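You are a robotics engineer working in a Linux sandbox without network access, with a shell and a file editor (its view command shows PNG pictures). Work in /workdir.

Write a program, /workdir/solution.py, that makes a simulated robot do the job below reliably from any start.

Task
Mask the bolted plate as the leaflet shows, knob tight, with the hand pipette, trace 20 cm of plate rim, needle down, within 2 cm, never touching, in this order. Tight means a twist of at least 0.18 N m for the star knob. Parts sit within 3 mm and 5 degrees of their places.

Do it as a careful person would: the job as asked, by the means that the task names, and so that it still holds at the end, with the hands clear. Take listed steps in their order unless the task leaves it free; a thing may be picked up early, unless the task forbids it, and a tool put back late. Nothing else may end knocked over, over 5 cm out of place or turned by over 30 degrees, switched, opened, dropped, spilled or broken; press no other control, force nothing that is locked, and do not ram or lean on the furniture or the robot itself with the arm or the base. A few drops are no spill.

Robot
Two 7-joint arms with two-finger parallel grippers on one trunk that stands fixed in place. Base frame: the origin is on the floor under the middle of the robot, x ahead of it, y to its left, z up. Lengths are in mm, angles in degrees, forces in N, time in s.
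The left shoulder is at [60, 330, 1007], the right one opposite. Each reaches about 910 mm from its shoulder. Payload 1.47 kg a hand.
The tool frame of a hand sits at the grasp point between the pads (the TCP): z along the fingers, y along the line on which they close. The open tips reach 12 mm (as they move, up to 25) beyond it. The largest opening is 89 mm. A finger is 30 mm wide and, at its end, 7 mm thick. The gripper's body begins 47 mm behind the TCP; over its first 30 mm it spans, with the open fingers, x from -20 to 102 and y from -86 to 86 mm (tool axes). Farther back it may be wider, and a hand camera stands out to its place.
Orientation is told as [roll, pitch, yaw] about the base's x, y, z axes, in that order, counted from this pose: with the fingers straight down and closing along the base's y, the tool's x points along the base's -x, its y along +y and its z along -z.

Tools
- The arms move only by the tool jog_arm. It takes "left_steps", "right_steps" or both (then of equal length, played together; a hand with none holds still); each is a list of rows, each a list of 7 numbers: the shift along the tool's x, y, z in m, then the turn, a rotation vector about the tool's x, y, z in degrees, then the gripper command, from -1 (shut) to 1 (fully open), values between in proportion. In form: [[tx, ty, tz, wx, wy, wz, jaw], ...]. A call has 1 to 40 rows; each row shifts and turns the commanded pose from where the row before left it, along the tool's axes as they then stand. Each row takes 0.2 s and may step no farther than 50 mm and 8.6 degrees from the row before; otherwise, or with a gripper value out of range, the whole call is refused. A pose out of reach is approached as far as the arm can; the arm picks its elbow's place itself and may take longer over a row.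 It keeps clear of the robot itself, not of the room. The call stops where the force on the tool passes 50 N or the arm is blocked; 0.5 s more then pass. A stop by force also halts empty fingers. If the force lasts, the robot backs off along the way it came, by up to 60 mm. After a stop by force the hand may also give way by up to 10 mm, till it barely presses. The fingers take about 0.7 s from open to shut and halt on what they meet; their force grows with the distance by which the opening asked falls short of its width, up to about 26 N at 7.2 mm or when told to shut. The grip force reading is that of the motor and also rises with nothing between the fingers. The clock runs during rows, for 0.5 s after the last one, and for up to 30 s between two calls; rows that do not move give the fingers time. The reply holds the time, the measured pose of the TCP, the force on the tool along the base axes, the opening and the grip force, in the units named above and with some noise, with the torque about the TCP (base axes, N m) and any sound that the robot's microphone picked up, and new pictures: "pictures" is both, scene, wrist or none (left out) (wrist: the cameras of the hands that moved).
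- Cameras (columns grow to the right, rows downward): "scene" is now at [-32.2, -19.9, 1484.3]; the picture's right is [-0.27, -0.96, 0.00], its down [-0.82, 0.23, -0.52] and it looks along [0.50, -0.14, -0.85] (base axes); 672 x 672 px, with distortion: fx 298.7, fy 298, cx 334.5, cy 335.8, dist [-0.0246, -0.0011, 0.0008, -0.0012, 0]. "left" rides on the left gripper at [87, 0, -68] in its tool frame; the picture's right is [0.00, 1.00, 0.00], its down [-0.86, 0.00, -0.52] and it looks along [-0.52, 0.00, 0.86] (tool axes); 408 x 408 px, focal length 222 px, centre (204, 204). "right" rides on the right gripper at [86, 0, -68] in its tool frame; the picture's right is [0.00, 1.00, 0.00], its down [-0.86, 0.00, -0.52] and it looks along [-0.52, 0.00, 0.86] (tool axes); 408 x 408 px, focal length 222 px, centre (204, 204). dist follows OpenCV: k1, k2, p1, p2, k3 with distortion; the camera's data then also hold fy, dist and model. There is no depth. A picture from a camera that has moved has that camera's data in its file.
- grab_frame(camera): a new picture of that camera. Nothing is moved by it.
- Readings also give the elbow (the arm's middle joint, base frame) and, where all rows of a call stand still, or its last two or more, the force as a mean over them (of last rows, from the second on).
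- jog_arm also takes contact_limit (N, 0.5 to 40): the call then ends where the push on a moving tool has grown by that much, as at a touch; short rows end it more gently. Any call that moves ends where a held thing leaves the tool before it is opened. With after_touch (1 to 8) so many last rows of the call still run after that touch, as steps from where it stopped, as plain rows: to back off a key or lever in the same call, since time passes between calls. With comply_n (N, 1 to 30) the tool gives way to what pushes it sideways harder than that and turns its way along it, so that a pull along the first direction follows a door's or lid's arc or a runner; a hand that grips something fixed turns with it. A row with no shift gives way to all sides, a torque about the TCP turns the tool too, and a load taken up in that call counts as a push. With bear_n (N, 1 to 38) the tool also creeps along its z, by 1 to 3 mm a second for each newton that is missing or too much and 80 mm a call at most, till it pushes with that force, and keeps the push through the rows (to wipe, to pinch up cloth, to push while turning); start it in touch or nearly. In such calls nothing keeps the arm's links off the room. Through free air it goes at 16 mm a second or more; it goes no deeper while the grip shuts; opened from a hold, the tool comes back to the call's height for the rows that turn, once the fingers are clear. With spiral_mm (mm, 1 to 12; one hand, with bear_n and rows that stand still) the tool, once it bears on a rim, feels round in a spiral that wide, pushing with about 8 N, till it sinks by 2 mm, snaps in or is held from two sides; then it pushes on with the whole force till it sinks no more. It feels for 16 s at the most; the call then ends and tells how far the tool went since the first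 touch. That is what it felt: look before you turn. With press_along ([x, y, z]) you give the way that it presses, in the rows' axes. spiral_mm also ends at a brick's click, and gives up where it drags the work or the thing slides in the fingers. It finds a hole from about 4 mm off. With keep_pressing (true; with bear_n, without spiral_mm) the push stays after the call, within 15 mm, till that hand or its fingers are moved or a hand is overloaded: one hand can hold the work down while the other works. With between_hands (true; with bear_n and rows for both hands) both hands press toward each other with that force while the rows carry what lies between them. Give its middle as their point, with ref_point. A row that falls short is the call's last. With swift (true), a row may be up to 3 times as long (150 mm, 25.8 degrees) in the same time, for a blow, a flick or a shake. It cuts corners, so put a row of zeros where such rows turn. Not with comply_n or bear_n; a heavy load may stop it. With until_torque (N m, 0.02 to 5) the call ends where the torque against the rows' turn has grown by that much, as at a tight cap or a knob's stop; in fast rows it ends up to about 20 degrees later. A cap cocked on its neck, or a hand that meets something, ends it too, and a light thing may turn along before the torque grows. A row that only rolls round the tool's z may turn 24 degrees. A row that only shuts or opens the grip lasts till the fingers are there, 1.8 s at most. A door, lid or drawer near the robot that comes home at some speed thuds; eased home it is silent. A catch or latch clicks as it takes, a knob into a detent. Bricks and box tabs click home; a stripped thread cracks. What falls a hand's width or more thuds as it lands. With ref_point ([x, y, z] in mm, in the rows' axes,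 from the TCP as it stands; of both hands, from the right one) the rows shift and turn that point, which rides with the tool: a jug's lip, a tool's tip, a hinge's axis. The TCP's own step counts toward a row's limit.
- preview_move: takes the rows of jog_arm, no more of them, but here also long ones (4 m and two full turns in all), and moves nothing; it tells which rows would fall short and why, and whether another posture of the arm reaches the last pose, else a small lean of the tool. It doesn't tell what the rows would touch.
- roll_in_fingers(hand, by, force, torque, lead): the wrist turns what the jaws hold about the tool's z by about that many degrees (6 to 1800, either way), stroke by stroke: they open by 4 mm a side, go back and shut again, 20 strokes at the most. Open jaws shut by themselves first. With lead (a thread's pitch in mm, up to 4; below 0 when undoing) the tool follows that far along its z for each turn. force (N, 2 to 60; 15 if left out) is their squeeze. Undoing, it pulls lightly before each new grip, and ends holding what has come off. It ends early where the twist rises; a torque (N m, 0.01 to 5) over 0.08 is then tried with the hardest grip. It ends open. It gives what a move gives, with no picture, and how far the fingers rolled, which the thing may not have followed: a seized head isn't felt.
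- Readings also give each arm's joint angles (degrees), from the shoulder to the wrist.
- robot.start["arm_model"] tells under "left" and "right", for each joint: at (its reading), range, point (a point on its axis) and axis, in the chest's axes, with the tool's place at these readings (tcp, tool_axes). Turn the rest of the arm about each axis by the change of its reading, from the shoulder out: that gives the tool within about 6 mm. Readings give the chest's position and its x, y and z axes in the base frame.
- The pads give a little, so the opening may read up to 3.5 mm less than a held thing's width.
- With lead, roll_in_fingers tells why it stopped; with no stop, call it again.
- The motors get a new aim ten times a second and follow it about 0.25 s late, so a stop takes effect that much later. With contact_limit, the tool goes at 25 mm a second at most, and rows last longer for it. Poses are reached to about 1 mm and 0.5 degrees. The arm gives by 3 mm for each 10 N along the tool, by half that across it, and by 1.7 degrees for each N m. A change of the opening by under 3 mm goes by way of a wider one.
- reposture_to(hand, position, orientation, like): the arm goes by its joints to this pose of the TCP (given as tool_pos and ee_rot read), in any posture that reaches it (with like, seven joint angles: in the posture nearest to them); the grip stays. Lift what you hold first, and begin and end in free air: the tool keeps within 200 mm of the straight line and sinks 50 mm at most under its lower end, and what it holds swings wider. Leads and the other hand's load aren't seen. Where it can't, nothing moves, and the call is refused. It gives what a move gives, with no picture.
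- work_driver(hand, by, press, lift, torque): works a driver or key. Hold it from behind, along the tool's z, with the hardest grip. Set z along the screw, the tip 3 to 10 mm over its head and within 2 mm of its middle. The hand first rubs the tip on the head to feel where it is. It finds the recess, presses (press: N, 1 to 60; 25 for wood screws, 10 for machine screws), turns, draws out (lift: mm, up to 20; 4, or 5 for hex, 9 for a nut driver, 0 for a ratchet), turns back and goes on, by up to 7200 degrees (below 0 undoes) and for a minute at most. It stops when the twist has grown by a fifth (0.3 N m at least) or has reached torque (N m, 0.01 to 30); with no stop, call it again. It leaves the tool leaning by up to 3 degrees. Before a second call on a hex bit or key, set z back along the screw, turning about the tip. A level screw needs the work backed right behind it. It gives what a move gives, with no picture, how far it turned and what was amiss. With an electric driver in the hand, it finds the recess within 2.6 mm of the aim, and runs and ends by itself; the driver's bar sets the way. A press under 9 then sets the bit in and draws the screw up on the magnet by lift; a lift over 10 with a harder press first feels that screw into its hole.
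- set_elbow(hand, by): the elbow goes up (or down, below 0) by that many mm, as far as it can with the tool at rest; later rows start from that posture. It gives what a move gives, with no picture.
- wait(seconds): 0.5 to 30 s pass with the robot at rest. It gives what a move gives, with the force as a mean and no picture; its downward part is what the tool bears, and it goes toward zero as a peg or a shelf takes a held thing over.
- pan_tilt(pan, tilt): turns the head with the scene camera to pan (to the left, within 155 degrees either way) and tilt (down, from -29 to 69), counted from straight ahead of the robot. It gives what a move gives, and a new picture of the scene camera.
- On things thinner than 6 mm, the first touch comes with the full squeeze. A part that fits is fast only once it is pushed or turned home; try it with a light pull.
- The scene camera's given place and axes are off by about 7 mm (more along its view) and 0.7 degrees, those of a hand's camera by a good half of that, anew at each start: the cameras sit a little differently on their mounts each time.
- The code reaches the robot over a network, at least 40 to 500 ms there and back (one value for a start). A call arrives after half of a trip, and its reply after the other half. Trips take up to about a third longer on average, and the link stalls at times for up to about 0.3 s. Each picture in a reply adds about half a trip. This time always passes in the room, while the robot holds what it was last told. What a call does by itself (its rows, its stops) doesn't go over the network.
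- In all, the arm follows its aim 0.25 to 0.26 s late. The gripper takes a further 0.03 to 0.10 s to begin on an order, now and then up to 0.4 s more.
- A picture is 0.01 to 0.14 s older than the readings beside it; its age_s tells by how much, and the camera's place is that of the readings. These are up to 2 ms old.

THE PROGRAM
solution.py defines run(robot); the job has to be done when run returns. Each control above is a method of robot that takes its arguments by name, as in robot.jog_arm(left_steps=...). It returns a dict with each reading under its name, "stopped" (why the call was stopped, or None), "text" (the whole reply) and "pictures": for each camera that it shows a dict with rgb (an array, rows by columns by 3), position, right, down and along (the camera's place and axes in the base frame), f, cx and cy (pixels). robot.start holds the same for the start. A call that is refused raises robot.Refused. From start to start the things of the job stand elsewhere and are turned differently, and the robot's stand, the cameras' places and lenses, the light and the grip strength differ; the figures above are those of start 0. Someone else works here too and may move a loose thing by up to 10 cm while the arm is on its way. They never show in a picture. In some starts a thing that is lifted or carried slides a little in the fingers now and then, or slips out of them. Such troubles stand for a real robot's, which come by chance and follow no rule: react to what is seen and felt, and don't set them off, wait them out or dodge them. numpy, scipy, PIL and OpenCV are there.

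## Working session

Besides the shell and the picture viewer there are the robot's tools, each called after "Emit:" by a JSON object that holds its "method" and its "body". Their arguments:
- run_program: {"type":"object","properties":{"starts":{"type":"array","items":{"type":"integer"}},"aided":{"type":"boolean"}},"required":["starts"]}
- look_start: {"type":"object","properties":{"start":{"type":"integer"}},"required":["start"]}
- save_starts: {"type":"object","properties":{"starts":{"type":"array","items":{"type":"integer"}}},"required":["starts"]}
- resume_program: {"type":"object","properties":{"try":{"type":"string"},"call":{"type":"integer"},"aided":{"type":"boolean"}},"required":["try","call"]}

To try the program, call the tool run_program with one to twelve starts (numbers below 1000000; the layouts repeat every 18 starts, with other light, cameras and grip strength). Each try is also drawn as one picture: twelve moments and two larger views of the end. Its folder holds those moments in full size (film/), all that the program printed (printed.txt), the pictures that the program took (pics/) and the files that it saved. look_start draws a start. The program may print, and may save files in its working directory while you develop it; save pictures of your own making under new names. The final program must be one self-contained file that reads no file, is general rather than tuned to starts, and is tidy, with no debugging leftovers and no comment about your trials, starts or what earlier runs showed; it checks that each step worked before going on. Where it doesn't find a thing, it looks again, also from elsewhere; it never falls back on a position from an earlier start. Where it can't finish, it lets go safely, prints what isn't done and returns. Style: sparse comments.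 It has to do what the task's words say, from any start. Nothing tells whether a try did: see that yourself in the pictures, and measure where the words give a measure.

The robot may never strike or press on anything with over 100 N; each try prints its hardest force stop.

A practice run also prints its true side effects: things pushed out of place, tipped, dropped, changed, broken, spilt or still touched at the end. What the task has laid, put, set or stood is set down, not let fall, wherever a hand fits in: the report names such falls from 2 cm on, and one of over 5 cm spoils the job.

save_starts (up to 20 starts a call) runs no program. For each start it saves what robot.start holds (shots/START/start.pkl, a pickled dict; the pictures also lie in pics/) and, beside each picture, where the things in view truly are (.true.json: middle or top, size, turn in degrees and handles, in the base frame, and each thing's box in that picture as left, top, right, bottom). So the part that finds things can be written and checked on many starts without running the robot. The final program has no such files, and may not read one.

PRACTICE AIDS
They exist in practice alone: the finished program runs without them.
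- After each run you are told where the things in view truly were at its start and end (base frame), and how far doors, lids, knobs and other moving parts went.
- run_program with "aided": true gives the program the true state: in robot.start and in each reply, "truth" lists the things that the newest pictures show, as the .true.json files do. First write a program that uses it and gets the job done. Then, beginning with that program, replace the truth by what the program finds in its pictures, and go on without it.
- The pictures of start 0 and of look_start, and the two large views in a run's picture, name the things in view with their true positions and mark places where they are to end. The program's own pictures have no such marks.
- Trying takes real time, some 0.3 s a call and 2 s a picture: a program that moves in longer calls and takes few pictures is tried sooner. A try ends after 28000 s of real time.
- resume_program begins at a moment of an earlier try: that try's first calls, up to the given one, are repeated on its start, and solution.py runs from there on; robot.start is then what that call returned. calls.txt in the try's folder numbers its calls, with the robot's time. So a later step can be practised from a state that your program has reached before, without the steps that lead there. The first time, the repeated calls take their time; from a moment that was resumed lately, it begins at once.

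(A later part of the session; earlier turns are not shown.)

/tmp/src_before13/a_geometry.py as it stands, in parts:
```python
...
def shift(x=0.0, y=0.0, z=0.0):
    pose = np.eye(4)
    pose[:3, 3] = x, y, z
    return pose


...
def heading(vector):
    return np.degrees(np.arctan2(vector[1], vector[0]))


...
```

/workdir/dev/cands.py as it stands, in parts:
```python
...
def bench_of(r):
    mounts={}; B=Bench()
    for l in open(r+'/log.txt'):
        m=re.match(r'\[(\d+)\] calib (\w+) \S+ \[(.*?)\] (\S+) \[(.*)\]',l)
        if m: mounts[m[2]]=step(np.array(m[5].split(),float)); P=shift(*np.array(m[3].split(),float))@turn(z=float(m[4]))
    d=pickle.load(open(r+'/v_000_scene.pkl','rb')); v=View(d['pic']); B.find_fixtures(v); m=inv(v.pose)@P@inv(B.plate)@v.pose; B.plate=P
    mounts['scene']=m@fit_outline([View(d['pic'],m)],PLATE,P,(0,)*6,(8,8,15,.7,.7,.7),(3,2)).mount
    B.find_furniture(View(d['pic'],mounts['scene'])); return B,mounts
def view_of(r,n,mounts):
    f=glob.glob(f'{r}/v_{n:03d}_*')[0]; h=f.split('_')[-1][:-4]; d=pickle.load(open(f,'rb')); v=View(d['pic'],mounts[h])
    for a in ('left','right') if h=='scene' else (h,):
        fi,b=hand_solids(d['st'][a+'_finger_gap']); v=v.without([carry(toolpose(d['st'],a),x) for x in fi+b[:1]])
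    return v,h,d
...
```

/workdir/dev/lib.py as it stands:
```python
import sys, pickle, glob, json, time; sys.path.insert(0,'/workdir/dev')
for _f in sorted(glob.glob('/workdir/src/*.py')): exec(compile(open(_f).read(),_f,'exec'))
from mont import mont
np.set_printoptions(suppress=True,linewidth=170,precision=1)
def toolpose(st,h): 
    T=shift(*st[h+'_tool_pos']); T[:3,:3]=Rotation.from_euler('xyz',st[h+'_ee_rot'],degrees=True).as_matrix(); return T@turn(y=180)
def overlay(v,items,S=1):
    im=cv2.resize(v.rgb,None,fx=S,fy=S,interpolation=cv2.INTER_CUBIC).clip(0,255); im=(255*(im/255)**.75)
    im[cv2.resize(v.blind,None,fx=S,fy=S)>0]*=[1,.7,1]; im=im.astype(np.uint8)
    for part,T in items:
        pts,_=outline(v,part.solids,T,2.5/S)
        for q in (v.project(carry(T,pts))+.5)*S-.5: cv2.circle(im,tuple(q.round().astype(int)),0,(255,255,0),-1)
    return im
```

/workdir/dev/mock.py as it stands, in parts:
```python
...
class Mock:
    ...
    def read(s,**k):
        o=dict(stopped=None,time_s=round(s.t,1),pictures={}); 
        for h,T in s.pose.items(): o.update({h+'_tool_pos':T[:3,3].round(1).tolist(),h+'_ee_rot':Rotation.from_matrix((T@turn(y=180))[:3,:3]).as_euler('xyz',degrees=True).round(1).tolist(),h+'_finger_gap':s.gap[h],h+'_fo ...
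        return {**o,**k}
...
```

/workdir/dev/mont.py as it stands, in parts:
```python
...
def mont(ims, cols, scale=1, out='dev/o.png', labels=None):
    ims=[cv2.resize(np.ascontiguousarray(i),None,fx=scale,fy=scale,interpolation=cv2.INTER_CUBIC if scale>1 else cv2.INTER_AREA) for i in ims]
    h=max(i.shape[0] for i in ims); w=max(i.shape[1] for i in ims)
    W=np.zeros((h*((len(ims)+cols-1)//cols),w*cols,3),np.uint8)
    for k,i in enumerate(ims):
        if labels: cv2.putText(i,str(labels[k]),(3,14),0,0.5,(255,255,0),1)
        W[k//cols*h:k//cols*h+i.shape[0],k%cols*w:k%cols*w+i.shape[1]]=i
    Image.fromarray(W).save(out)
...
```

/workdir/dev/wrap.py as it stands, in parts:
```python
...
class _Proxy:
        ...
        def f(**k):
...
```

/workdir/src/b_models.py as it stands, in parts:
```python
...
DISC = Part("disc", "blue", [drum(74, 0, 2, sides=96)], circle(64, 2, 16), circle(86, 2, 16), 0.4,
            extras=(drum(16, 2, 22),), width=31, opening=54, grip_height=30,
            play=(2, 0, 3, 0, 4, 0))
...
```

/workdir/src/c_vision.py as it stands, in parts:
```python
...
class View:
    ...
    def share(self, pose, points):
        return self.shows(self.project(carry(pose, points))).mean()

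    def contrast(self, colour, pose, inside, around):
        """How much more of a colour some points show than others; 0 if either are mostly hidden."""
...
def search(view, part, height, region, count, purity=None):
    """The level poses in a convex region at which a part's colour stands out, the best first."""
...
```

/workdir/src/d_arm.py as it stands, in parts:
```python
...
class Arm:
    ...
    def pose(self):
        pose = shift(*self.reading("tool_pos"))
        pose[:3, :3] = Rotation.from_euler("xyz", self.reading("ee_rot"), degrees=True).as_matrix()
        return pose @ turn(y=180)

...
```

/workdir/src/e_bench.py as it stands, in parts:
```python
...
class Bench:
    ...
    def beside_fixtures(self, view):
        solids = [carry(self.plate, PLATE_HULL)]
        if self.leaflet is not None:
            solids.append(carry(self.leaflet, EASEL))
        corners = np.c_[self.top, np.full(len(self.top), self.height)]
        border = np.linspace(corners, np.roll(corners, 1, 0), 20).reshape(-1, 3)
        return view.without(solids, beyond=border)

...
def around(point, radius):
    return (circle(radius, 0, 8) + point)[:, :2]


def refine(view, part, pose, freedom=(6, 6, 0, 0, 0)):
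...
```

Emit:
{"method": "run_program", "body": {"starts": [18,20,21,22,23,26,29,32,33,34,35,19], "aided": true}}

```text
start 18: the program ran to its end; ended at 1113 s after 180 calls; force stops 0; side effects: none; picture: runs/013_start18/film.png
truly, at the start (base frame, mm): masking disc middle [495.0, 219.0, 751.0], turned -85.0 degrees; star knob middle [416.0, -610.0, 752.0], turned -111.0 degrees; masking bung middle [270.0, 282.0, 762.0], turned -89.0 degrees; masking bung middle [271.0, 234.0, 762.0], turned -89.0 degrees; masking bung middle [272.0, 186.0, 762.0], turned -89.0 degrees; masking bung middle [318.0, 283.0, 762.0], turned -89.0 degrees; masking bung middle [319.0, 235.0, 762.0], turned -89.0 degrees; masking bung middle [320.0, 187.0, 762.0], turned -89.0 degrees; masking bung middle [366.0, 285.0, 762.0], turned -89.0 degrees; masking bung middle [367.0, 237.0, 762.0], turned -89.0 degrees; masking bung middle [368.0, 189.0, 762.0], turned -89.0 degrees; hand pipette middle [343.0, -444.0, 757.0], turned -90.0 degrees; bolted seat plate middle [413.0, -150.0, 791.0], turned -90.0 degrees; plug rack middle [319.0, 235.0, 748.0], turned -89.0 degrees; leaflet middle [732.0, 76.0, 873.0], turned -102.0 degrees
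truly, at the end (base frame, mm): masking disc middle [495.0, 219.0, 751.0], turned -85.0 degrees; star knob middle [416.0, -610.0, 752.0], turned -111.0 degrees; masking bung middle [270.0, 282.0, 762.0], turned -89.0 degrees; masking bung middle [271.0, 234.0, 762.0], turned -89.0 degrees; masking bung middle [272.0, 186.0, 762.0], turned -89.0 degrees; masking bung middle [318.0, 283.0, 762.0], turned -89.0 degrees; masking bung middle [319.0, 235.0, 762.0], turned -89.0 degrees; masking bung middle [320.0, 187.0, 762.0], turned -89.0 degrees; masking bung middle [366.0, 285.0, 762.0], turned -89.0 degrees; masking bung middle [367.0, 237.0, 762.0], turned -89.0 degrees; masking bung middle [368.0, 189.0, 762.0], turned -89.0 degrees; hand pipette middle [343.0, -444.0, 757.0], turned -90.0 degrees; bolted seat plate middle [413.0, -150.0, 791.0], turned -90.0 degrees
Trying again: the disc could not be picked up.
Trying again: the disc could not be picked up.
Trying again: the disc could not be picked up.
Stopped: the disc could not be picked up. Not done: put the disc on, tighten the knob, click a red bung into ring 1, click a red bung into ring 2, click a red bung into ring 3, click a red bung into ring 4, click a red bung into ring 5, click a green bung into ring 6, click a green bung into ring 7, click a green bung into ring 8, click a green bung into ring 9, trace the rim, put the pipette back.
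cpu 784 sim 1113.2 pics 86

start 20: the program ran to its end; ended at 826 s after 272 calls; force stops 0; side effects: none; picture: runs/013_start20/film.png
truly, at the start (base frame, mm): masking disc middle [482.0, 218.0, 751.0], turned -90.0 degrees; star knob middle [396.0, -565.0, 752.0], turned -96.0 degrees; masking bung middle [266.0, 233.0, 762.0], turned -91.0 degrees; masking bung middle [265.0, 185.0, 762.0], turned -91.0 degrees; masking bung middle [264.0, 137.0, 762.0], turned -91.0 degrees; masking bung middle [314.0, 233.0, 762.0], turned -91.0 degrees; masking bung middle [313.0, 185.0, 762.0], turned -91.0 degrees; masking bung middle [312.0, 137.0, 762.0], turned -91.0 degrees; masking bung middle [362.0, 232.0, 762.0], turned -91.0 degrees; masking bung middle [361.0, 184.0, 762.0], turned -91.0 degrees; masking bung middle [360.0, 136.0, 762.0], turned -91.0 degrees; hand pipette middle [479.0, -445.0, 757.0], turned -67.0 degrees; bolted seat plate middle [413.0, -150.0, 791.0], turned -90.0 degrees; plug rack middle [313.0, 185.0, 748.0], turned -91.0 degrees
truly, at the end (base frame, mm): masking disc middle [415.0, -151.0, 784.0], turned -105.0 degrees; star knob middle [415.0, -150.0, 807.0], turned -90.0 degrees; masking bung middle [524.0, -150.0, 790.0], turned -164.0 degrees; masking bung middle [515.0, -98.0, 790.0], turned 178.0 degrees; masking bung middle [515.0, -202.0, 790.0], turned -134.0 degrees; masking bung middle [490.0, -246.0, 790.0], turned -136.0 degrees; masking bung middle [490.0, -54.0, 790.0], turned -135.0 degrees; masking bung middle [541.0, -247.0, 810.0], turned 169.0 degrees; masking bung middle [427.0, -331.0, 812.0], turned -153.0 degrees; masking bung middle [541.0, -53.0, 810.0], turned -111.0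 degrees; masking bung middle [427.0, 31.0, 812.0], turned -138.0 degrees; hand pipette middle [479.0, -449.0, 757.0], turned -66.0 degrees; bolted seat plate middle [413.0, -150.0, 791.0], turned -90.0 degrees
cpu 153 sim 826.0 pics 69

start 21: the program ran to its end; ended at 838 s after 295 calls; force stops 0; side effects: none; picture: runs/013_start21/film.png
truly, at the start (base frame, mm): masking disc middle [702.0, 202.0, 751.0], turned -93.0 degrees; star knob middle [471.0, -553.0, 752.0], turned -120.0 degrees; masking bung middle [423.0, 269.0, 762.0], turned -98.0 degrees; masking bung middle [416.0, 222.0, 762.0], turned -98.0 degrees; masking bung middle [409.0, 174.0, 762.0], turned -98.0 degrees; masking bung middle [470.0, 262.0, 762.0], turned -98.0 degrees; masking bung middle [463.0, 215.0, 762.0], turned -98.0 degrees; masking bung middle [457.0, 167.0, 762.0], turned -98.0 degrees; masking bung middle [518.0, 256.0, 762.0], turned -98.0 degrees; masking bung middle [511.0, 208.0, 762.0], turned -98.0 degrees; masking bung middle [504.0, 161.0, 762.0], turned -98.0 degrees; hand pipette middle [658.0, -402.0, 757.0], turned -78.0 degrees; bolted seat plate middle [563.0, -100.0, 791.0], turned -90.0 degrees; plug rack middle [463.0, 215.0, 748.0], turned -98.0 degrees
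truly, at the end (base frame, mm): masking disc middle [566.0, -100.0, 784.0], turned -87.0 degrees; star knob middle [565.0, -100.0, 807.0], turned -87.0 degrees; masking bung middle [640.0, -4.0, 790.0], turned -81.0 degrees; masking bung middle [665.0, -48.0, 790.0], turned -98.0 degrees; masking bung middle [674.0, -100.0, 790.0], turned 170.0 degrees; masking bung middle [640.0, -196.0, 790.0], turned -84.0 degrees; masking bung middle [665.0, -152.0, 790.0], turned -155.0 degrees; masking bung middle [577.0, 81.0, 812.0], turned -82.0 degrees; masking bung middle [691.0, -197.0, 810.0], turned -104.0 degrees; masking bung middle [691.0, -3.0, 810.0], turned -19.0 degrees; masking bung middle [577.0, -281.0, 812.0], turned 144.0 degrees; hand pipette middle [673.0, -342.0, 899.0], turned -58.0 degrees; bolted seat plate middle [563.0, -100.0, 791.0], turned -90.0 degrees
Trying again: the right hand fell short: out of reach.
Trying again: the right hand fell short: out of reach.
Trying again: the right hand fell short: out of reach.
Stopped: the right hand fell short: out of reach. Not done: trace the rim, put the pipette back.
cpu 141 sim 837.7 pics 77

start 22: the program ran to its end; ended at 25 s after 23 calls; force stops 0; side effects: none; picture: runs/013_start22/film.png
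truly, at the start (base frame, mm): masking disc middle [615.0, 48.0, 751.0], turned -74.0 degrees; masking bung middle [329.0, 76.0, 762.0], turned -102.0 degrees; masking bung middle [319.0, 29.0, 762.0], turned -102.0 degrees; masking bung middle [309.0, -18.0, 762.0], turned -102.0 degrees; masking bung middle [376.0, 66.0, 762.0], turned -102.0 degrees; masking bung middle [366.0, 19.0, 762.0], turned -102.0 degrees; masking bung middle [356.0, -28.0, 762.0], turned -102.0 degrees; masking bung middle [423.0, 55.0, 762.0], turned -102.0 degrees; masking bung middle [413.0, 9.0, 762.0], turned -102.0 degrees; masking bung middle [402.0, -38.0, 762.0], turned -102.0 degrees; hand pipette middle [555.0, -652.0, 757.0], turned -72.0 degrees; bolted seat plate middle [463.0, -300.0, 791.0], turned -90.0 degrees; leaflet middle [738.0, -329.0, 873.0], turned -110.0 degrees; plug rack middle [366.0, 19.0, 748.0], turned -102.0 degrees
truly, at the end (base frame, mm): masking disc middle [615.0, 48.0, 751.0], turned -74.0 degrees; star knob middle [330.0, -646.0, 752.0], turned -99.0 degrees; masking bung middle [329.0, 76.0, 762.0], turned -102.0 degrees; masking bung middle [319.0, 29.0, 762.0], turned -102.0 degrees; masking bung middle [309.0, -18.0, 762.0], turned -102.0 degrees; masking bung middle [376.0, 66.0, 762.0], turned -102.0 degrees; masking bung middle [366.0, 19.0, 762.0], turned -102.0 degrees; masking bung middle [356.0, -28.0, 762.0], turned -102.0 degrees; masking bung middle [423.0, 55.0, 762.0], turned -102.0 degrees; masking bung middle [413.0, 9.0, 762.0], turned -102.0 degrees; masking bung middle [402.0, -38.0, 762.0], turned -102.0 degrees; hand pipette middle [555.0, -652.0, 757.0], turned -72.0 degrees; bolted seat plate middle [463.0, -300.0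, 791.0], turned -90.0 degrees; leaflet middle [738.0, -329.0, 873.0], turned -110.0 degrees
Trying again: the right hand fell short: out of reach.
Trying again: the right hand fell short: out of reach.
Trying again: the right hand fell short: out of reach.
Stopped: the right hand fell short: out of reach. Not done: find the plate, put the disc on, tighten the knob, click a red bung into ring 1, click a red bung into ring 2, click a red bung into ring 3, click a red bung into ring 4, click a red bung into ring 5, click a green bung into ring 6, click a green bung into ring 7, click a green bung into ring 8, click a green bung into ring 9, trace the rim, put the pipette back.
cpu 1 sim 24.6 pics 6

start 23: the program ran to its end; ended at 728 s after 266 calls; force stops 0; side effects: none; picture: runs/013_start23/film.png
truly, at the start (base frame, mm): masking disc middle [571.0, 217.0, 751.0], turned -57.0 degrees; star knob middle [350.0, -603.0, 752.0], turned -98.0 degrees; masking bung middle [245.0, 201.0, 762.0], turned -88.0 degrees; masking bung middle [247.0, 153.0, 762.0], turned -88.0 degrees; masking bung middle [249.0, 105.0, 762.0], turned -88.0 degrees; masking bung middle [293.0, 203.0, 762.0], turned -88.0 degrees; masking bung middle [295.0, 155.0, 762.0], turned -88.0 degrees; masking bung middle [297.0, 107.0, 762.0], turned -88.0 degrees; masking bung middle [341.0, 205.0, 762.0], turned -88.0 degrees; masking bung middle [343.0, 157.0, 762.0], turned -88.0 degrees; masking bung middle [345.0, 109.0, 762.0], turned -88.0 degrees; hand pipette middle [348.0, -462.0, 757.0], turned -73.0 degrees; bolted seat plate middle [413.0, -150.0, 791.0], turned -90.0 degrees; plug rack middle [295.0, 155.0, 748.0], turned -88.0 degrees; leaflet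 middle [746.0, -168.0, 873.0], turned -93.0 degrees
truly, at the end (base frame, mm): masking disc middle [416.0, -150.0, 784.0], turned -72.0 degrees; star knob middle [415.0, -150.0, 807.0], turned -26.0 degrees; masking bung middle [524.0, -150.0, 790.0], turned -163.0 degrees; masking bung middle [515.0, -98.0, 790.0], turned -179.0 degrees; masking bung middle [490.0, -246.0, 790.0], turned -177.0 degrees; masking bung middle [515.0, -202.0, 790.0], turned -161.0 degrees; masking bung middle [490.0, -54.0, 790.0], turned -134.0 degrees; masking bung middle [427.0, 31.0, 812.0], turned 180.0 degrees; masking bung middle [541.0, -53.0, 810.0], turned -95.0 degrees; masking bung middle [541.0, -247.0, 810.0], turned 172.0 degrees; masking bung middle [427.0, -331.0, 812.0], turned -178.0 degrees; hand pipette middle [347.0, -459.0, 757.0], turned -74.0 degrees; bolted seat plate middle [413.0, -150.0, 791.0], turned -90.0 degrees
cpu 143 sim 728.0 pics 69

start 26: the program ran to its end; ended at 764 s after 261 calls; force stops 0; side effects: none; picture: runs/013_start26/film.png
truly, at the start (base frame, mm): masking disc middle [538.0, 194.0, 751.0], turned -92.0 degrees; star knob middle [278.0, -440.0, 752.0], turned -89.0 degrees; masking bung middle [257.0, 253.0, 762.0], turned -96.0 degrees; masking bung middle [253.0, 206.0, 762.0], turned -96.0 degrees; masking bung middle [248.0, 158.0, 762.0], turned -96.0 degrees; masking bung middle [305.0, 249.0, 762.0], turned -96.0 degrees; masking bung middle [300.0, 201.0, 762.0], turned -96.0 degrees; masking bung middle [296.0, 153.0, 762.0], turned -96.0 degrees; masking bung middle [353.0, 244.0, 762.0], turned -96.0 degrees; masking bung middle [348.0, 196.0, 762.0], turned -96.0 degrees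; masking bung middle [343.0, 148.0, 762.0], turned -96.0 degrees; hand pipette middle [473.0, -489.0, 757.0], turned -91.0 degrees; bolted seat plate middle [413.0, -150.0, 791.0], turned -90.0 degrees; plug rack middle [300.0, 201.0, 748.0], turned -96.0 degrees
truly, at the end (base frame, mm): masking disc middle [415.0, -150.0, 784.0], turned -105.0 degrees; star knob middle [415.0, -150.0, 807.0], turned -147.0 degrees; masking bung middle [490.0, -54.0, 790.0], turned -123.0 degrees; masking bung middle [524.0, -150.0, 790.0], turned -168.0 degrees; masking bung middle [515.0, -98.0, 790.0], turned 174.0 degrees; masking bung middle [490.0, -246.0, 790.0], turned 175.0 degrees; masking bung middle [515.0, -202.0, 790.0], turned -170.0 degrees; masking bung middle [541.0, -247.0, 810.0], turned -135.0 degrees; masking bung middle [427.0, -331.0, 812.0], turned -171.0 degrees; masking bung middle [541.0, -53.0, 810.0], turned -118.0 degrees; masking bung middle [427.0, 31.0, 812.0], turned -144.0 degrees; hand pipette middle [474.0, -488.0, 757.0], turned -91.0 degrees; bolted seat plate middle [413.0, -150.0, 791.0], turned -90.0 degrees
cpu 129 sim 763.6 pics 69

start 29: the program ran to its end; ended at 771 s after 262 calls; force stops 0; side effects: none; picture: runs/013_start29/film.png
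truly, at the start (base frame, mm): masking disc middle [617.0, 208.0, 751.0], turned -90.0 degrees; star knob middle [420.0, -554.0, 752.0], turned -65.0 degrees; masking bung middle [281.0, 272.0, 762.0], turned -109.0 degrees; masking bung middle [265.0, 226.0, 762.0], turned -109.0 degrees; masking bung middle [250.0, 181.0, 762.0], turned -109.0 degrees; masking bung middle [326.0, 256.0, 762.0], turned -109.0 degrees; masking bung middle [311.0, 211.0, 762.0], turned -109.0 degrees; masking bung middle [295.0, 165.0, 762.0], turned -109.0 degrees; masking bung middle [372.0, 241.0, 762.0], turned -109.0 degrees; masking bung middle [356.0, 196.0, 762.0], turned -109.0 degrees; masking bung middle [341.0, 150.0, 762.0], turned -109.0 degrees; hand pipette middle [461.0, -434.0, 757.0], turned -57.0 degrees; bolted seat plate middle [413.0, -150.0, 791.0], turned -90.0 degrees; plug rack middle [311.0, 211.0, 748.0], turned -109.0 degrees
truly, at the end (base frame, mm): masking disc middle [415.0, -150.0, 784.0], turned -105.0 degrees; star knob middle [415.0, -150.0, 807.0], turned -28.0 degrees; masking bung middle [490.0, -54.0, 790.0], turned -138.0 degrees; masking bung middle [524.0, -150.0, 790.0], turned 176.0 degrees; masking bung middle [515.0, -98.0, 790.0], turned 159.0 degrees; masking bung middle [490.0, -246.0, 790.0], turned -167.0 degrees; masking bung middle [515.0, -202.0, 790.0], turned -167.0 degrees; masking bung middle [541.0, -247.0, 810.0], turned 143.0 degrees; masking bung middle [427.0, -331.0, 812.0], turned 177.0 degrees; masking bung middle [541.0, -53.0, 810.0], turned -132.0 degrees; masking bung middle [427.0, 31.0, 812.0], turned -140.0 degrees; hand pipette middle [460.0, -438.0, 757.0], turned -58.0 degrees; bolted seat plate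 middle [413.0, -150.0, 791.0], turned -90.0 degrees
cpu 149 sim 770.8 pics 69

start 32: the program ran to its end; ended at 32 s after 22 calls; force stops 0; side effects: none; picture: runs/013_start32/film.png
truly, at the start (base frame, mm): masking disc middle [507.0, 192.0, 751.0], turned -85.0 degrees; star knob middle [418.0, -589.0, 752.0], turned -117.0 degrees; masking bung middle [284.0, 254.0, 762.0], turned -95.0 degrees; masking bung middle [279.0, 206.0, 762.0], turned -95.0 degrees; masking bung middle [275.0, 158.0, 762.0], turned -95.0 degrees; masking bung middle [332.0, 250.0, 762.0], turned -95.0 degrees; masking bung middle [327.0, 202.0, 762.0], turned -95.0 degrees; masking bung middle [323.0, 154.0, 762.0], turned -95.0 degrees; masking bung middle [379.0, 245.0, 762.0], turned -95.0 degrees; masking bung middle [375.0, 197.0, 762.0], turned -95.0 degrees; masking bung middle [371.0, 150.0, 762.0], turned -95.0 degrees; hand pipette middle [338.0, -466.0, 757.0], turned -97.0 degrees; bolted seat plate middle [413.0, -150.0, 791.0], turned -90.0 degrees; leaflet middle [737.0, -14.0, 873.0], turned -86.0 degrees; plug rack middle [327.0, 202.0, 748.0], turned -95.0 degrees
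truly, at the end (base frame, mm): masking disc middle [507.0, 192.0, 751.0], turned -85.0 degrees; star knob middle [418.0, -589.0, 752.0], turned -117.0 degrees; masking bung middle [284.0, 254.0, 762.0], turned -95.0 degrees; masking bung middle [279.0, 206.0, 762.0], turned -95.0 degrees; masking bung middle [275.0, 158.0, 762.0], turned -95.0 degrees; masking bung middle [332.0, 250.0, 762.0], turned -95.0 degrees; masking bung middle [327.0, 202.0, 762.0], turned -95.0 degrees; masking bung middle [323.0, 154.0, 762.0], turned -95.0 degrees; masking bung middle [379.0, 245.0, 762.0], turned -95.0 degrees; masking bung middle [375.0, 197.0, 762.0], turned -95.0 degrees; masking bung middle [371.0, 150.0, 762.0], turned -95.0 degrees; hand pipette middle [338.0, -466.0, 757.0], turned -97.0 degrees; bolted seat plate middle [413.0, -150.0, 791.0], turned -90.0 degrees
Trying again: the left hand fell short: out of reach.
Trying again: the left hand fell short: out of reach.
Trying again: the left hand fell short: out of reach.
Stopped: the left hand fell short: out of reach. Not done: find the plate, put the disc on, tighten the knob, click a red bung into ring 1, click a red bung into ring 2, click a red bung into ring 3, click a red bung into ring 4, click a red bung into ring 5, click a green bung into ring 6, click a green bung into ring 7, click a green bung into ring 8, click a green bung into ring 9, trace the rim, put the pipette back.
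cpu 1 sim 31.3 pics 6

start 33: the program ran to its end; ended at 747 s after 261 calls; force stops 0; side effects: none; picture: runs/013_start33/film.png
truly, at the start (base frame, mm): masking disc middle [564.0, 171.0, 751.0], turned -118.0 degrees; star knob middle [394.0, -583.0, 752.0], turned -64.0 degrees; masking bung middle [254.0, 272.0, 762.0], turned -95.0 degrees; masking bung middle [249.0, 224.0, 762.0], turned -95.0 degrees; masking bung middle [245.0, 176.0, 762.0], turned -95.0 degrees; masking bung middle [301.0, 268.0, 762.0], turned -95.0 degrees; masking bung middle [297.0, 220.0, 762.0], turned -95.0 degrees; masking bung middle [293.0, 172.0, 762.0], turned -95.0 degrees; masking bung middle [349.0, 264.0, 762.0], turned -95.0 degrees; masking bung middle [345.0, 216.0, 762.0], turned -95.0 degrees; masking bung middle [341.0, 168.0, 762.0], turned -95.0 degrees; hand pipette middle [378.0, -461.0, 757.0], turned -118.0 degrees; bolted seat plate middle [413.0, -150.0, 791.0], turned -90.0 degrees; plug rack middle [297.0, 220.0, 748.0], turned -95.0 degrees; leaflet middle [661.0, -175.0, 873.0], turned -88.0 degrees
truly, at the end (base frame, mm): masking disc middle [415.0, -151.0, 784.0], turned -134.0 degrees; star knob middle [415.0, -150.0, 807.0], turned -27.0 degrees; masking bung middle [490.0, -54.0, 790.0], turned -170.0 degrees; masking bung middle [524.0, -150.0, 790.0], turned -168.0 degrees; masking bung middle [515.0, -98.0, 790.0], turned -172.0 degrees; masking bung middle [490.0, -246.0, 790.0], turned 176.0 degrees; masking bung middle [515.0, -202.0, 790.0], turned 160.0 degrees; masking bung middle [541.0, -247.0, 810.0], turned -177.0 degrees; masking bung middle [427.0, -331.0, 812.0], turned -170.0 degrees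; masking bung middle [427.0, 31.0, 812.0], turned -94.0 degrees; masking bung middle [541.0, -53.0, 810.0], turned -134.0 degrees; hand pipette middle [378.0, -461.0, 757.0], turned -118.0 degrees; bolted seat plate middle [413.0, -150.0, 791.0], turned -90.0 degrees
cpu 134 sim 747.3 pics 69

start 34: the program ran to its end; ended at 751 s after 275 calls; force stops 0; side effects: none; picture: runs/013_start34/film.png
truly, at the start (base frame, mm): masking disc middle [533.0, 208.0, 751.0], turned -113.0 degrees; star knob middle [274.0, -557.0, 752.0], turned -96.0 degrees; masking bung middle [250.0, 207.0, 762.0], turned -75.0 degrees; masking bung middle [263.0, 160.0, 762.0], turned -75.0 degrees; masking bung middle [275.0, 114.0, 762.0], turned -75.0 degrees; masking bung middle [297.0, 219.0, 762.0], turned -75.0 degrees; masking bung middle [309.0, 172.0, 762.0], turned -75.0 degrees; masking bung middle [321.0, 126.0, 762.0], turned -75.0 degrees; masking bung middle [343.0, 231.0, 762.0], turned -75.0 degrees; masking bung middle [355.0, 185.0, 762.0], turned -75.0 degrees; masking bung middle [368.0, 138.0, 762.0], turned -75.0 degrees; hand pipette middle [328.0, -476.0, 757.0], turned -82.0 degrees; bolted seat plate middle [413.0, -150.0, 791.0], turned -90.0 degrees; leaflet middle [727.0, -164.0, 873.0], turned -95.0 degrees; plug rack middle [309.0, 172.0, 748.0], turned -75.0 degrees
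truly, at the end (base frame, mm): masking disc middle [415.0, -150.0, 784.0], turned -129.0 degrees; star knob middle [415.0, -150.0, 807.0], turned -27.0 degrees; masking bung middle [524.0, -150.0, 790.0], turned -163.0 degrees; masking bung middle [515.0, -202.0, 790.0], turned -117.0 degrees; masking bung middle [490.0, -246.0, 790.0], turned -179.0 degrees; masking bung middle [515.0, -98.0, 790.0], turned -118.0 degrees; masking bung middle [490.0, -54.0, 790.0], turned -103.0 degrees; masking bung middle [427.0, 31.0, 812.0], turned -153.0 degrees; masking bung middle [427.0, -331.0, 812.0], turned -108.0 degrees; masking bung middle [541.0, -53.0, 810.0], turned -131.0 degrees; masking bung middle [541.0, -247.0, 810.0], turned -172.0 degrees; hand pipette middle [329.0, -476.0, 757.0], turned -81.0 degrees; bolted seat plate middle [413.0, -150.0, 791.0], turned -90.0 degrees
cpu 147 sim 751.4 pics 71

start 35: the program ran to its end; ended at 844 s after 270 calls; force stops 0; side effects: none; picture: runs/013_start35/film.png
truly, at the start (base frame, mm): masking disc middle [566.0, 227.0, 751.0], turned -107.0 degrees; star knob middle [341.0, -606.0, 752.0], turned -126.0 degrees; masking bung middle [256.0, 234.0, 762.0], turned -76.0 degrees; masking bung middle [268.0, 188.0, 762.0], turned -76.0 degrees; masking bung middle [280.0, 141.0, 762.0], turned -76.0 degrees; masking bung middle [303.0, 246.0, 762.0], turned -76.0 degrees; masking bung middle [314.0, 200.0, 762.0], turned -76.0 degrees; masking bung middle [326.0, 153.0, 762.0], turned -76.0 degrees; masking bung middle [349.0, 258.0, 762.0], turned -76.0 degrees; masking bung middle [361.0, 212.0, 762.0], turned -76.0 degrees; masking bung middle [373.0, 165.0, 762.0], turned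 -76.0 degrees; hand pipette middle [476.0, -444.0, 757.0], turned -101.0 degrees; bolted seat plate middle [413.0, -150.0, 791.0], turned -90.0 degrees; plug rack middle [314.0, 200.0, 748.0], turned -76.0 degrees; leaflet middle [693.0, -146.0, 873.0], turned -108.0 degrees
truly, at the end (base frame, mm): masking disc middle [416.0, -150.0, 784.0], turned -122.0 degrees; star knob middle [415.0, -150.0, 807.0], turned -88.0 degrees; masking bung middle [490.0, -54.0, 790.0], turned -88.0 degrees; masking bung middle [524.0, -150.0, 790.0], turned -164.0 degrees; masking bung middle [515.0, -202.0, 790.0], turned -148.0 degrees; masking bung middle [490.0, -246.0, 790.0], turned -136.0 degrees; masking bung middle [515.0, -98.0, 790.0], turned -149.0 degrees; masking bung middle [427.0, 31.0, 812.0], turned -90.0 degrees; masking bung middle [427.0, -331.0, 812.0], turned -138.0 degrees; masking bung middle [541.0, -53.0, 810.0], turned -111.0 degrees; masking bung middle [541.0, -247.0, 810.0], turned -156.0 degrees; hand pipette middle [476.0, -444.0, 757.0], turned -100.0 degrees; bolted seat plate middle [413.0, -150.0, 791.0], turned -90.0 degrees
cpu 129 sim 843.6 pics 69

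start 19: the program ran to its end; ended at 719 s after 180 calls; force stops 0; side effects: none; picture: runs/013_start19/film.png
truly, at the start (base frame, mm): masking disc middle [553.0, 181.0, 751.0], turned -95.0 degrees; star knob middle [315.0, -593.0, 752.0], turned -88.0 degrees; masking bung middle [274.0, 226.0, 762.0], turned -87.0 degrees; masking bung middle [276.0, 178.0, 762.0], turned -87.0 degrees; masking bung middle [279.0, 131.0, 762.0], turned -87.0 degrees; masking bung middle [322.0, 229.0, 762.0], turned -87.0 degrees; masking bung middle [324.0, 181.0, 762.0], turned -87.0 degrees; masking bung middle [327.0, 133.0, 762.0], turned -87.0 degrees; masking bung middle [370.0, 231.0, 762.0], turned -87.0 degrees; masking bung middle [372.0, 183.0, 762.0], turned -87.0 degrees; masking bung middle [375.0, 135.0, 762.0], turned -87.0 degrees; hand pipette middle [478.0, -518.0, 757.0], turned -127.0 degrees; bolted seat plate middle [413.0, -150.0, 791.0], turned -90.0 degrees; plug rack middle [324.0, 181.0, 748.0], turned -87.0 degrees
truly, at the end (base frame, mm): masking disc middle [415.0, -151.0, 784.0], turned -110.0 degrees; star knob middle [316.0, -635.0, 751.0], turned 92.0 degrees; masking bung middle [274.0, 226.0, 762.0], turned -87.0 degrees; masking bung middle [276.0, 178.0, 762.0], turned -87.0 degrees; masking bung middle [279.0, 131.0, 762.0], turned -87.0 degrees; masking bung middle [322.0, 229.0, 762.0], turned -87.0 degrees; masking bung middle [324.0, 181.0, 762.0], turned -87.0 degrees; masking bung middle [327.0, 133.0, 762.0], turned -87.0 degrees; masking bung middle [370.0, 231.0, 762.0], turned -87.0 degrees; masking bung middle [372.0, 183.0, 762.0], turned -87.0 degrees; masking bung middle [375.0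, 135.0, 762.0], turned -87.0 degrees; hand pipette middle [478.0, -518.0, 757.0], turned -127.0 degrees; bolted seat plate middle [413.0, -150.0, 791.0], turned -90.0 degrees
Trying again: the knob slipped out of the fingers.
Trying again: the knob could not be picked up.
Trying again: the knob could not be picked up.
Stopped: the knob could not be picked up. Not done: tighten the knob, click a red bung into ring 1, click a red bung into ring 2, click a red bung into ring 3, click a red bung into ring 4, click a red bung into ring 5, click a green bung into ring 6, click a green bung into ring 7, click a green bung into ring 8, click a green bung into ring 9, trace the rim, put the pipette back.
cpu 448 sim 719.0 pics 78
```

```bash
cd /workdir && for r in 22 32; do echo == $r; grep -v PIC runs/013_start$r/log.txt | head -9 | sed -E "s/F \[[^]]*\] gap [0-9.]+//" | cut -c1-330; done; echo == 18; grep -E "plan|seen|close|AGAIN|failed|calib" runs/013_start18/log.txt | cut -c1-140 | head -9
```

```text
== 22
jog_arm l 35  t 7.7 [220.3, 675.1, 1080.1] [0.2, -0.1, -114.9]  q [-32, -22, -27, 117, -10, 82, 9]  
jog_arm r 2  t 8.7 [504.9, -324.8, 1080.4] [0.0, -0.1, 0.0]  q [-84, -27, 68, 104, 25, 87, 160]  
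reposture_to r 0 {'like': [0.6953967570531527, 0.0, 0.0, 104.4, 25.1, 86.7, 159.8], 'position': [504.9, -324.8, 1080.4], 'orientation': [0.0, -0.1, 0.0]} t 10.2 [505.1, -325.0, 1080.4] [0.0, -0.3, -0.1]  q [-45, -9, 42, 106, 6, 81, 175]  
jog_arm r 35  t 13.5 [459.3, -475.3, 1098.7] [0.0, -0.2, -77.0]  q [-166, -95, 24, 97, 86, 156, 175]  
jog_arm r 22  t 14.3 [459.4, -475.0, 1098.9] [0.0, -0.1, -77.0]  q [-166, -95, 24, 97, 86, 156, 175]  
[0] AGAIN the right hand fell short: out of reach
jog_arm r 25  t 15.6 [459.4, -474.9, 1100.1] [0.0, -0.1, -76.9]  q [-166, -94, 24, 96, 86, 156, 175]  
jog_arm r 22  t 16.4 [459.4, -474.9, 1100.1] [0.0, -0.1, -76.9]  q [-166, -94, 24, 96, 86, 156, 175]  
[2] AGAIN the right hand fell short: out of reach
== 32
reposture_to l 0 {'like': [-1.876540884359571, 0.0, 0.0, 118.3, -41.3, 103.1, -139.2], 'position': [411.0, 341.4, 1080.7], 'orientation': [0.0, 0.0, 0.0]} t 1.9 [411.4, 341.5, 1080.5] [-0.1, 0.0, -0.1]  q [34, -29, -28, 122, -13, 84, -169]  
jog_arm l 18  t 5.3 [386.0, 492.7, 1102.9] [0.0, 0.0, -44.6]  q [116, -96, -22, 104, -70, 156, -176]  
jog_arm l 9  t 7.1 [385.9, 492.7, 1102.9] [0.0, 0.0, -44.6]  q [116, -96, -22, 104, -70, 156, -176]  
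[0] AGAIN the left hand fell short: out of reach
jog_arm l 12  t 10.2 [386.0, 492.7, 1102.9] [0.0, 0.0, -44.6]  q [116, -96, -22, 104, -70, 156, -176]  
jog_arm l 9  t 11.3 [386.0, 492.7, 1102.9] [0.0, 0.0, -44.6]  q [116, -96, -22, 104, -70, 156, -176]  
[2] AGAIN the left hand fell short: out of reach
jog_arm l 12  t 14.5 [386.0, 492.7, 1102.9] [0.0, 0.0, -44.6]  q [116, -96, -22, 104, -70, 156, -176]  
jog_arm l 9  t 15.6 [386.0, 492.7, 1102.9] [0.0, 0.0, -44.6]  q [116, -96, -22, 104, -70, 156, -176]  
== 18
[6] calib left 0.88 [ 414.7 -149.6  740.5] 0.64 [-0.4 -0.7  9.4  0.6  0.6 -0.1]
[11] calib right 0.95 [ 414.3 -150.2  739.9] 0.21 [ 0.1  2.7  3.2 -0.5  0.6 -0.5]
[11] plan disc left 3.3 [498.9 218.6 739.9] [452.8 -14.2 769.9   0.    0.   -0.8]
[12]   seen disc [495.5 219.6 750.9] err [ 0.5  0.6 -0.1] 0.0
[13]   close disc [495.5 220.2 750.9] err [ 0.5  1.2 -0.1] 37.0 0.2 -0.5
[13] grasp failed 53.9
[13] plan disc left 0.3 [495.5 219.6 739.9] [449.2 -14.2 769.9   0.    0.   -0.8]
[16] plan disc left 0.3 [496.  219.3 739.9] [449.8 -14.2 769.9   0.    0.   -0.8]
[19] plan disc left 0.3 [495.9 219.2 739.9] [449.8 -14.2 769.9   0.    0.   -0.8]
```

```bash
cd /workdir && echo == 21; grep -v PIC runs/013_start21/log.txt | grep -A22 "plan pipette" | sed -E "s/F \[[^]]*\] gap [0-9.]+//" | cut -c1-250 | head -24;  echo == 19; grep -v PIC runs/013_start19/log.txt | grep -A17 "plan knob" | sed -E "s/F \[[^]]*\]//" | cut -c1-200 | head -20
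```

```text
== 21
[57] plan pipette right 1.9 [ 705.2 -391.6  756.4] [648.1  -5.5 768.4   0.    0.   17.2]
jog_arm r 5  t 728.8 [705.4, -393.1, 822.5] [0.1, -0.2, -168.4]  q [-6, 44, 1, 78, -1, 59, -17]  
[58]   seen pipette [ 657.9 -401.6  756.4] err [-0.1  0.4 -0.6] 1.9
jog_arm r 1  t 730.5 [704.5, -392.0, 814.3] [-0.3, 0.1, -168.4]  q [-6, 44, 1, 79, -1, 57, -17]  
jog_arm r 10 {'contact_limit': 6} t 733.2 [704.9, -391.7, 767.9] [0.1, -0.1, -167.9]  q [-6, 48, 1, 79, -1, 52, -17]  
[59]   close pipette [ 657.8 -401.5  756.4] err [-0.2  0.5 -0.6] 68.5 0.4 -0.0
jog_arm r 1  t 735.8 [705.1, -391.6, 768.4] [0.2, -0.1, -167.9]  q [-6, 48, 1, 79, -1, 52, -17]  
jog_arm r 7  t 738.0 [705.0, -391.6, 822.2] [0.1, -0.1, -167.9]  q [-6, 44, 1, 78, -1, 58, -17]  
[59] trace 0.24277765207219573 [array([ 520.7, -341.5,  821.6]), array([ 735.3, -199. ,  840.3])] [-6, 73]
jog_arm r 18  t 745.5 [508.6, -338.8, 1012.0] [71.6, 89.8, -114.6]  q [126, -30, -117, 164, 10, -94, -26]  
[60]    needle [ 517.9 -340.3  860.9] to edge [-2.8 -4.6 47.8] true foot 861.0
[60]   gauge [-0.  -0.   0.7] 0.73 gap 34.0 true [ 0.1 -0.8 -0.2] tilt 0 vs 0.2
jog_arm r 12  t 749.7 [509.5, -339.2, 998.8] [126.2, 89.8, -59.8]  q [151, -23, -145, 164, 10, -95, -12]  
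jog_arm r 5  t 751.4 [552.3, -345.2, 974.4] [130.5, 90.0, -44.5]  q [137, -33, -144, 155, -15, -88, -19]  
[61]    needle [ 561.6 -344.4  823.4] to edge [ 0.3 -6.5  8.9] true foot 824.0
[61]   gauge [ 0.1 -0.1  0.8] 0.7 gap 34.0 true [-0.3  0.2 -0.3] tilt 0 vs 0.0
jog_arm r 10  t 757.2 [603.6, -335.7, 976.4] [-1.6, 89.8, -161.3]  q [128, -38, -143, 142, -41, -71, -12]  
[62]    needle [ 612.3 -332.5  825.3] to edge [ 1.5 -5.   9.1] true foot 826.0
[62]   gauge [-0.  -0.1  0.7] 0.67 gap 34.0 true [-0.3 -0.1  0.3] tilt 0 vs 0.2
jog_arm r 10  t 762.9 [650.7, -313.1, 978.2] [-138.8, 89.8, 77.1]  q [128, -47, -144, 120, -67, -60, 5]  
[63]    needle [ 659.2 -306.5  827.4] to edge [ 2.4 -4.2  8. ] true foot 828.0
[63]   gauge [0.3 0.2 0.4] 0.7 gap 34.0 true [-0.1  0.2 -0.1] tilt 0 vs 0.2
jog_arm r 8  t 768.3 [687.6, -281.6, 985.0] [163.1, 89.9, 33.0]  q [137, -57, -146, 93, -91, -58, 31]  
== 19
[16] plan knob right 0.0 [ 314.7 -593.1  739.5] [366.3 -45.9 772.5   0.    0.  -11.5]
jog_arm r 5  t 165.4 [313.5, -593.2, 827.0] [-0.1, 0.0, 122.7]  gap 54.0 q [-39, -6, -7, 149, -1, 36, 12]  
[17]   seen knob [ 314.8 -592.9  751. ] err [-0.2  0.1 -1. ] 0.0
jog_arm r 1  t 169.4 [315.5, -592.8, 818.0] [-0.1, 0.1, 122.8]  gap 54.0 q [-39, -4, -7, 149, -1, 34, 12]  
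jog_arm r 10 {'contact_limit': 6} t 172.1 [316.0, -593.3, 772.3] [0.2, -0.2, 122.3]  gap 54.0 q [-38, 4, -7, 150, 1, 26, 11]  
[18]   close knob [ 314.4 -592.6  751. ] err [-0.6  0.4 -1. ] 92.2 -1.3 0.9
jog_arm r 1  t 173.7 [315.7, -593.1, 771.9] [0.2, -0.2, 122.3]  gap 33.2 q [-38, 4, -7, 150, 1, 26, 11]  
jog_arm r 7  t 175.9 [315.7, -593.2, 826.3] [0.2, -0.3, 122.3]  gap 33.2 q [-38, -5, -8, 149, -1, 37, 13]  
jog_arm r 17  t 177.8 [316.4, -593.9, 827.9] [0.2, 0.0, 122.3]  gap 0.0 q [-38, -5, -8, 148, -1, 37, 13]  stopped in row 1 (right hand): the held thing left the tool; the commanded pose is now the mea
[18] AGAIN the knob slipped out of the fingers
jog_arm r 10  t 182.6 [220.4, -675.3, 1079.2] [0.1, -0.1, 115.0]  gap 0.0 q [-45, -20, -16, 118, -6, 82, 5]  
jog_arm r 8  t 194.4 [313.0, -622.9, 909.7] [-0.1, -0.1, 130.5]  gap 0.0 q [-37, -12, -12, 139, -3, 52, 3]  
[22] plan knob right 0.0 [ 318.3 -637.3  739.5] [401.5 -50.  772.5   0.    0.   -1.9]
jog_arm r 5  t 204.7 [318.9, -637.7, 826.2] [0.1, 0.1, 128.4]  gap 54.2 q [-37, 1, -13, 142, 0, 37, 2]  
jog_arm r 10  t 210.3 [219.1, -673.5, 1080.0] [-0.3, -0.1, 115.0]  gap 54.2 q [-46, -20, -16, 118, -5, 82, 5]  
jog_arm r 8  t 222.3 [311.6, -624.1, 909.7] [0.1, 0.0, 130.4]  gap 54.2 q [-38, -12, -11, 139, -3, 52, 3]  
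[25] plan knob right 0.0 [ 318.2 -637.6  739.5] [401.7 -50.  772.5   0.    0.   -3.7]
jog_arm r 5  t 231.9 [318.6, -638.4, 827.9] [0.3, 0.1, 126.7]  gap 54.2 q [-38, 1, -12, 142, 0, 37, 4]  
jog_arm r 10  t 237.4 [220.6, -675.4, 1079.3] [-0.1, 0.0, 114.8]  gap 54.2 q [-46, -20, -16, 118, -5, 82, 5]  
jog_arm r 8  t 249.1 [312.9, -623.2, 908.9] [0.0, 0.1, 130.7]  gap 54.2 q [-38, -12, -11, 139, -3, 52, 2]  
```

```bash
cd /workdir && cat > dev/c6.py <<'EOF'
exec(open('/workdir/dev/cands.py').read().split("if __name__")[0])
r='runs/013_start18'; B,mounts=bench_of(r); ims=[]; np.set_printoptions(precision=2); print(B.top,B.leaflet[:2,3],heading(B.leaflet[:,0]))
for n in (11,12,14,15):
    v,h,d=view_of(r,n,mounts); w=B.beside_fixtures(v) if n!=12 else v
    t=[t for t in d['truth'] if 'disc' in t['name']][0]; f=refine(w,DISC,shift(*t['centre'][:2],B.height))
    print(n,h,f.pose[:3,3],f.borne,w.share(f.pose,DISC.inside),w.contrast('blue',f.pose,DISC.inside,DISC.around),[p[:2,3] for p in search(w,DISC,B.height,around(f.pose[:3,3],150),3)])
    ims.append(overlay(w,[(DISC,f.pose)],1))
mont(ims,4)
EOF
python3 dev/c6.py; grep -h -A40 "] trace " runs/013_start{20,23,26,29,33}/log.txt | grep -E "trace |^jog" | sed -E 's/.* q (\[[^]]*\]).*/\1/' | awk '/trace/{print; n=0; next} {n++; if(n==1||n==4||n==8) print "    ",$0}' | sed 's/array//g'
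```

```text
[[ 210. -785.]
 [ 890. -785.]
 [ 890.  490.]
 [ 210.  490.]] [655.26  95.18] -12.0
11 left [495.55 219.55 739.9 ] 0.6917144790079688 0.9375 0.7227128 [array([492.55, 213.55])]
12 left [495.57 220.2  739.9 ] 0.3724596852426181 0.8125 0.7005453 [array([486.57, 223.2 ])]
14 scene [498.79 218.55 739.9 ] 0.9877910106263083 1.0 0.76139325 [array([498.79, 218.55])]
15 left [496.14 219.17 739.9 ] 0.8658270988788597 1.0 0.7357542 [array([493.14, 225.17])]
[59] trace 0.3562483676128693 [([ 509.8, -357.8,  828.2]), ([ 592.4, -102.8,  845.8])] [36, 95]
     [8, -18, -40, 155, 102, 66, -146]
     [12, 25, -37, 120, 96, 105, -140]
     [18, 35, -28, 102, 95, 108, -134]
[59] trace 0.3546727167631586 [([ 509.2, -357. ,  828. ]), ([ 593.5, -102.5,  845.7])] [36, 94]
     [46, -51, -71, 154, 90, 32, -150]
     [96, -51, -105, 122, 54, 55, -129]
     [124, -59, -111, 105, 44, 61, -120]
[59] trace 0.35796096630849433 [([ 494.4, -368.8,  826.6]), ([ 593.2, -118.2,  847.2])] [30, 93]
     [20, -30, -52, 159, 103, 53, -150]
     [27, 26, -55, 124, 100, 107, -139]
     [29, 38, -45, 104, 100, 114, -133]
[59] trace 0.37279594818199047 [([ 510.9, -357.2,  827.9]), ([ 592.1, -101.7,  845.5])] [36, 95]
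     [3, -16, -37, 155, 101, 69, -145]
     [7, 25, -33, 119, 94, 106, -141]
     [14, 35, -24, 101, 93, 108, -134]
[59] trace 0.7228798674009824 [([ 524.9, -344.2,  830.4]), ([589.7, -76.6, 843.5])] [27, 85]
     [68, -91, -83, 166, 12, -27, -95]
     [90, -87, -91, 137, 10, 17, -98]
     [116, -86, -92, 120, 7, 29, -96]
```

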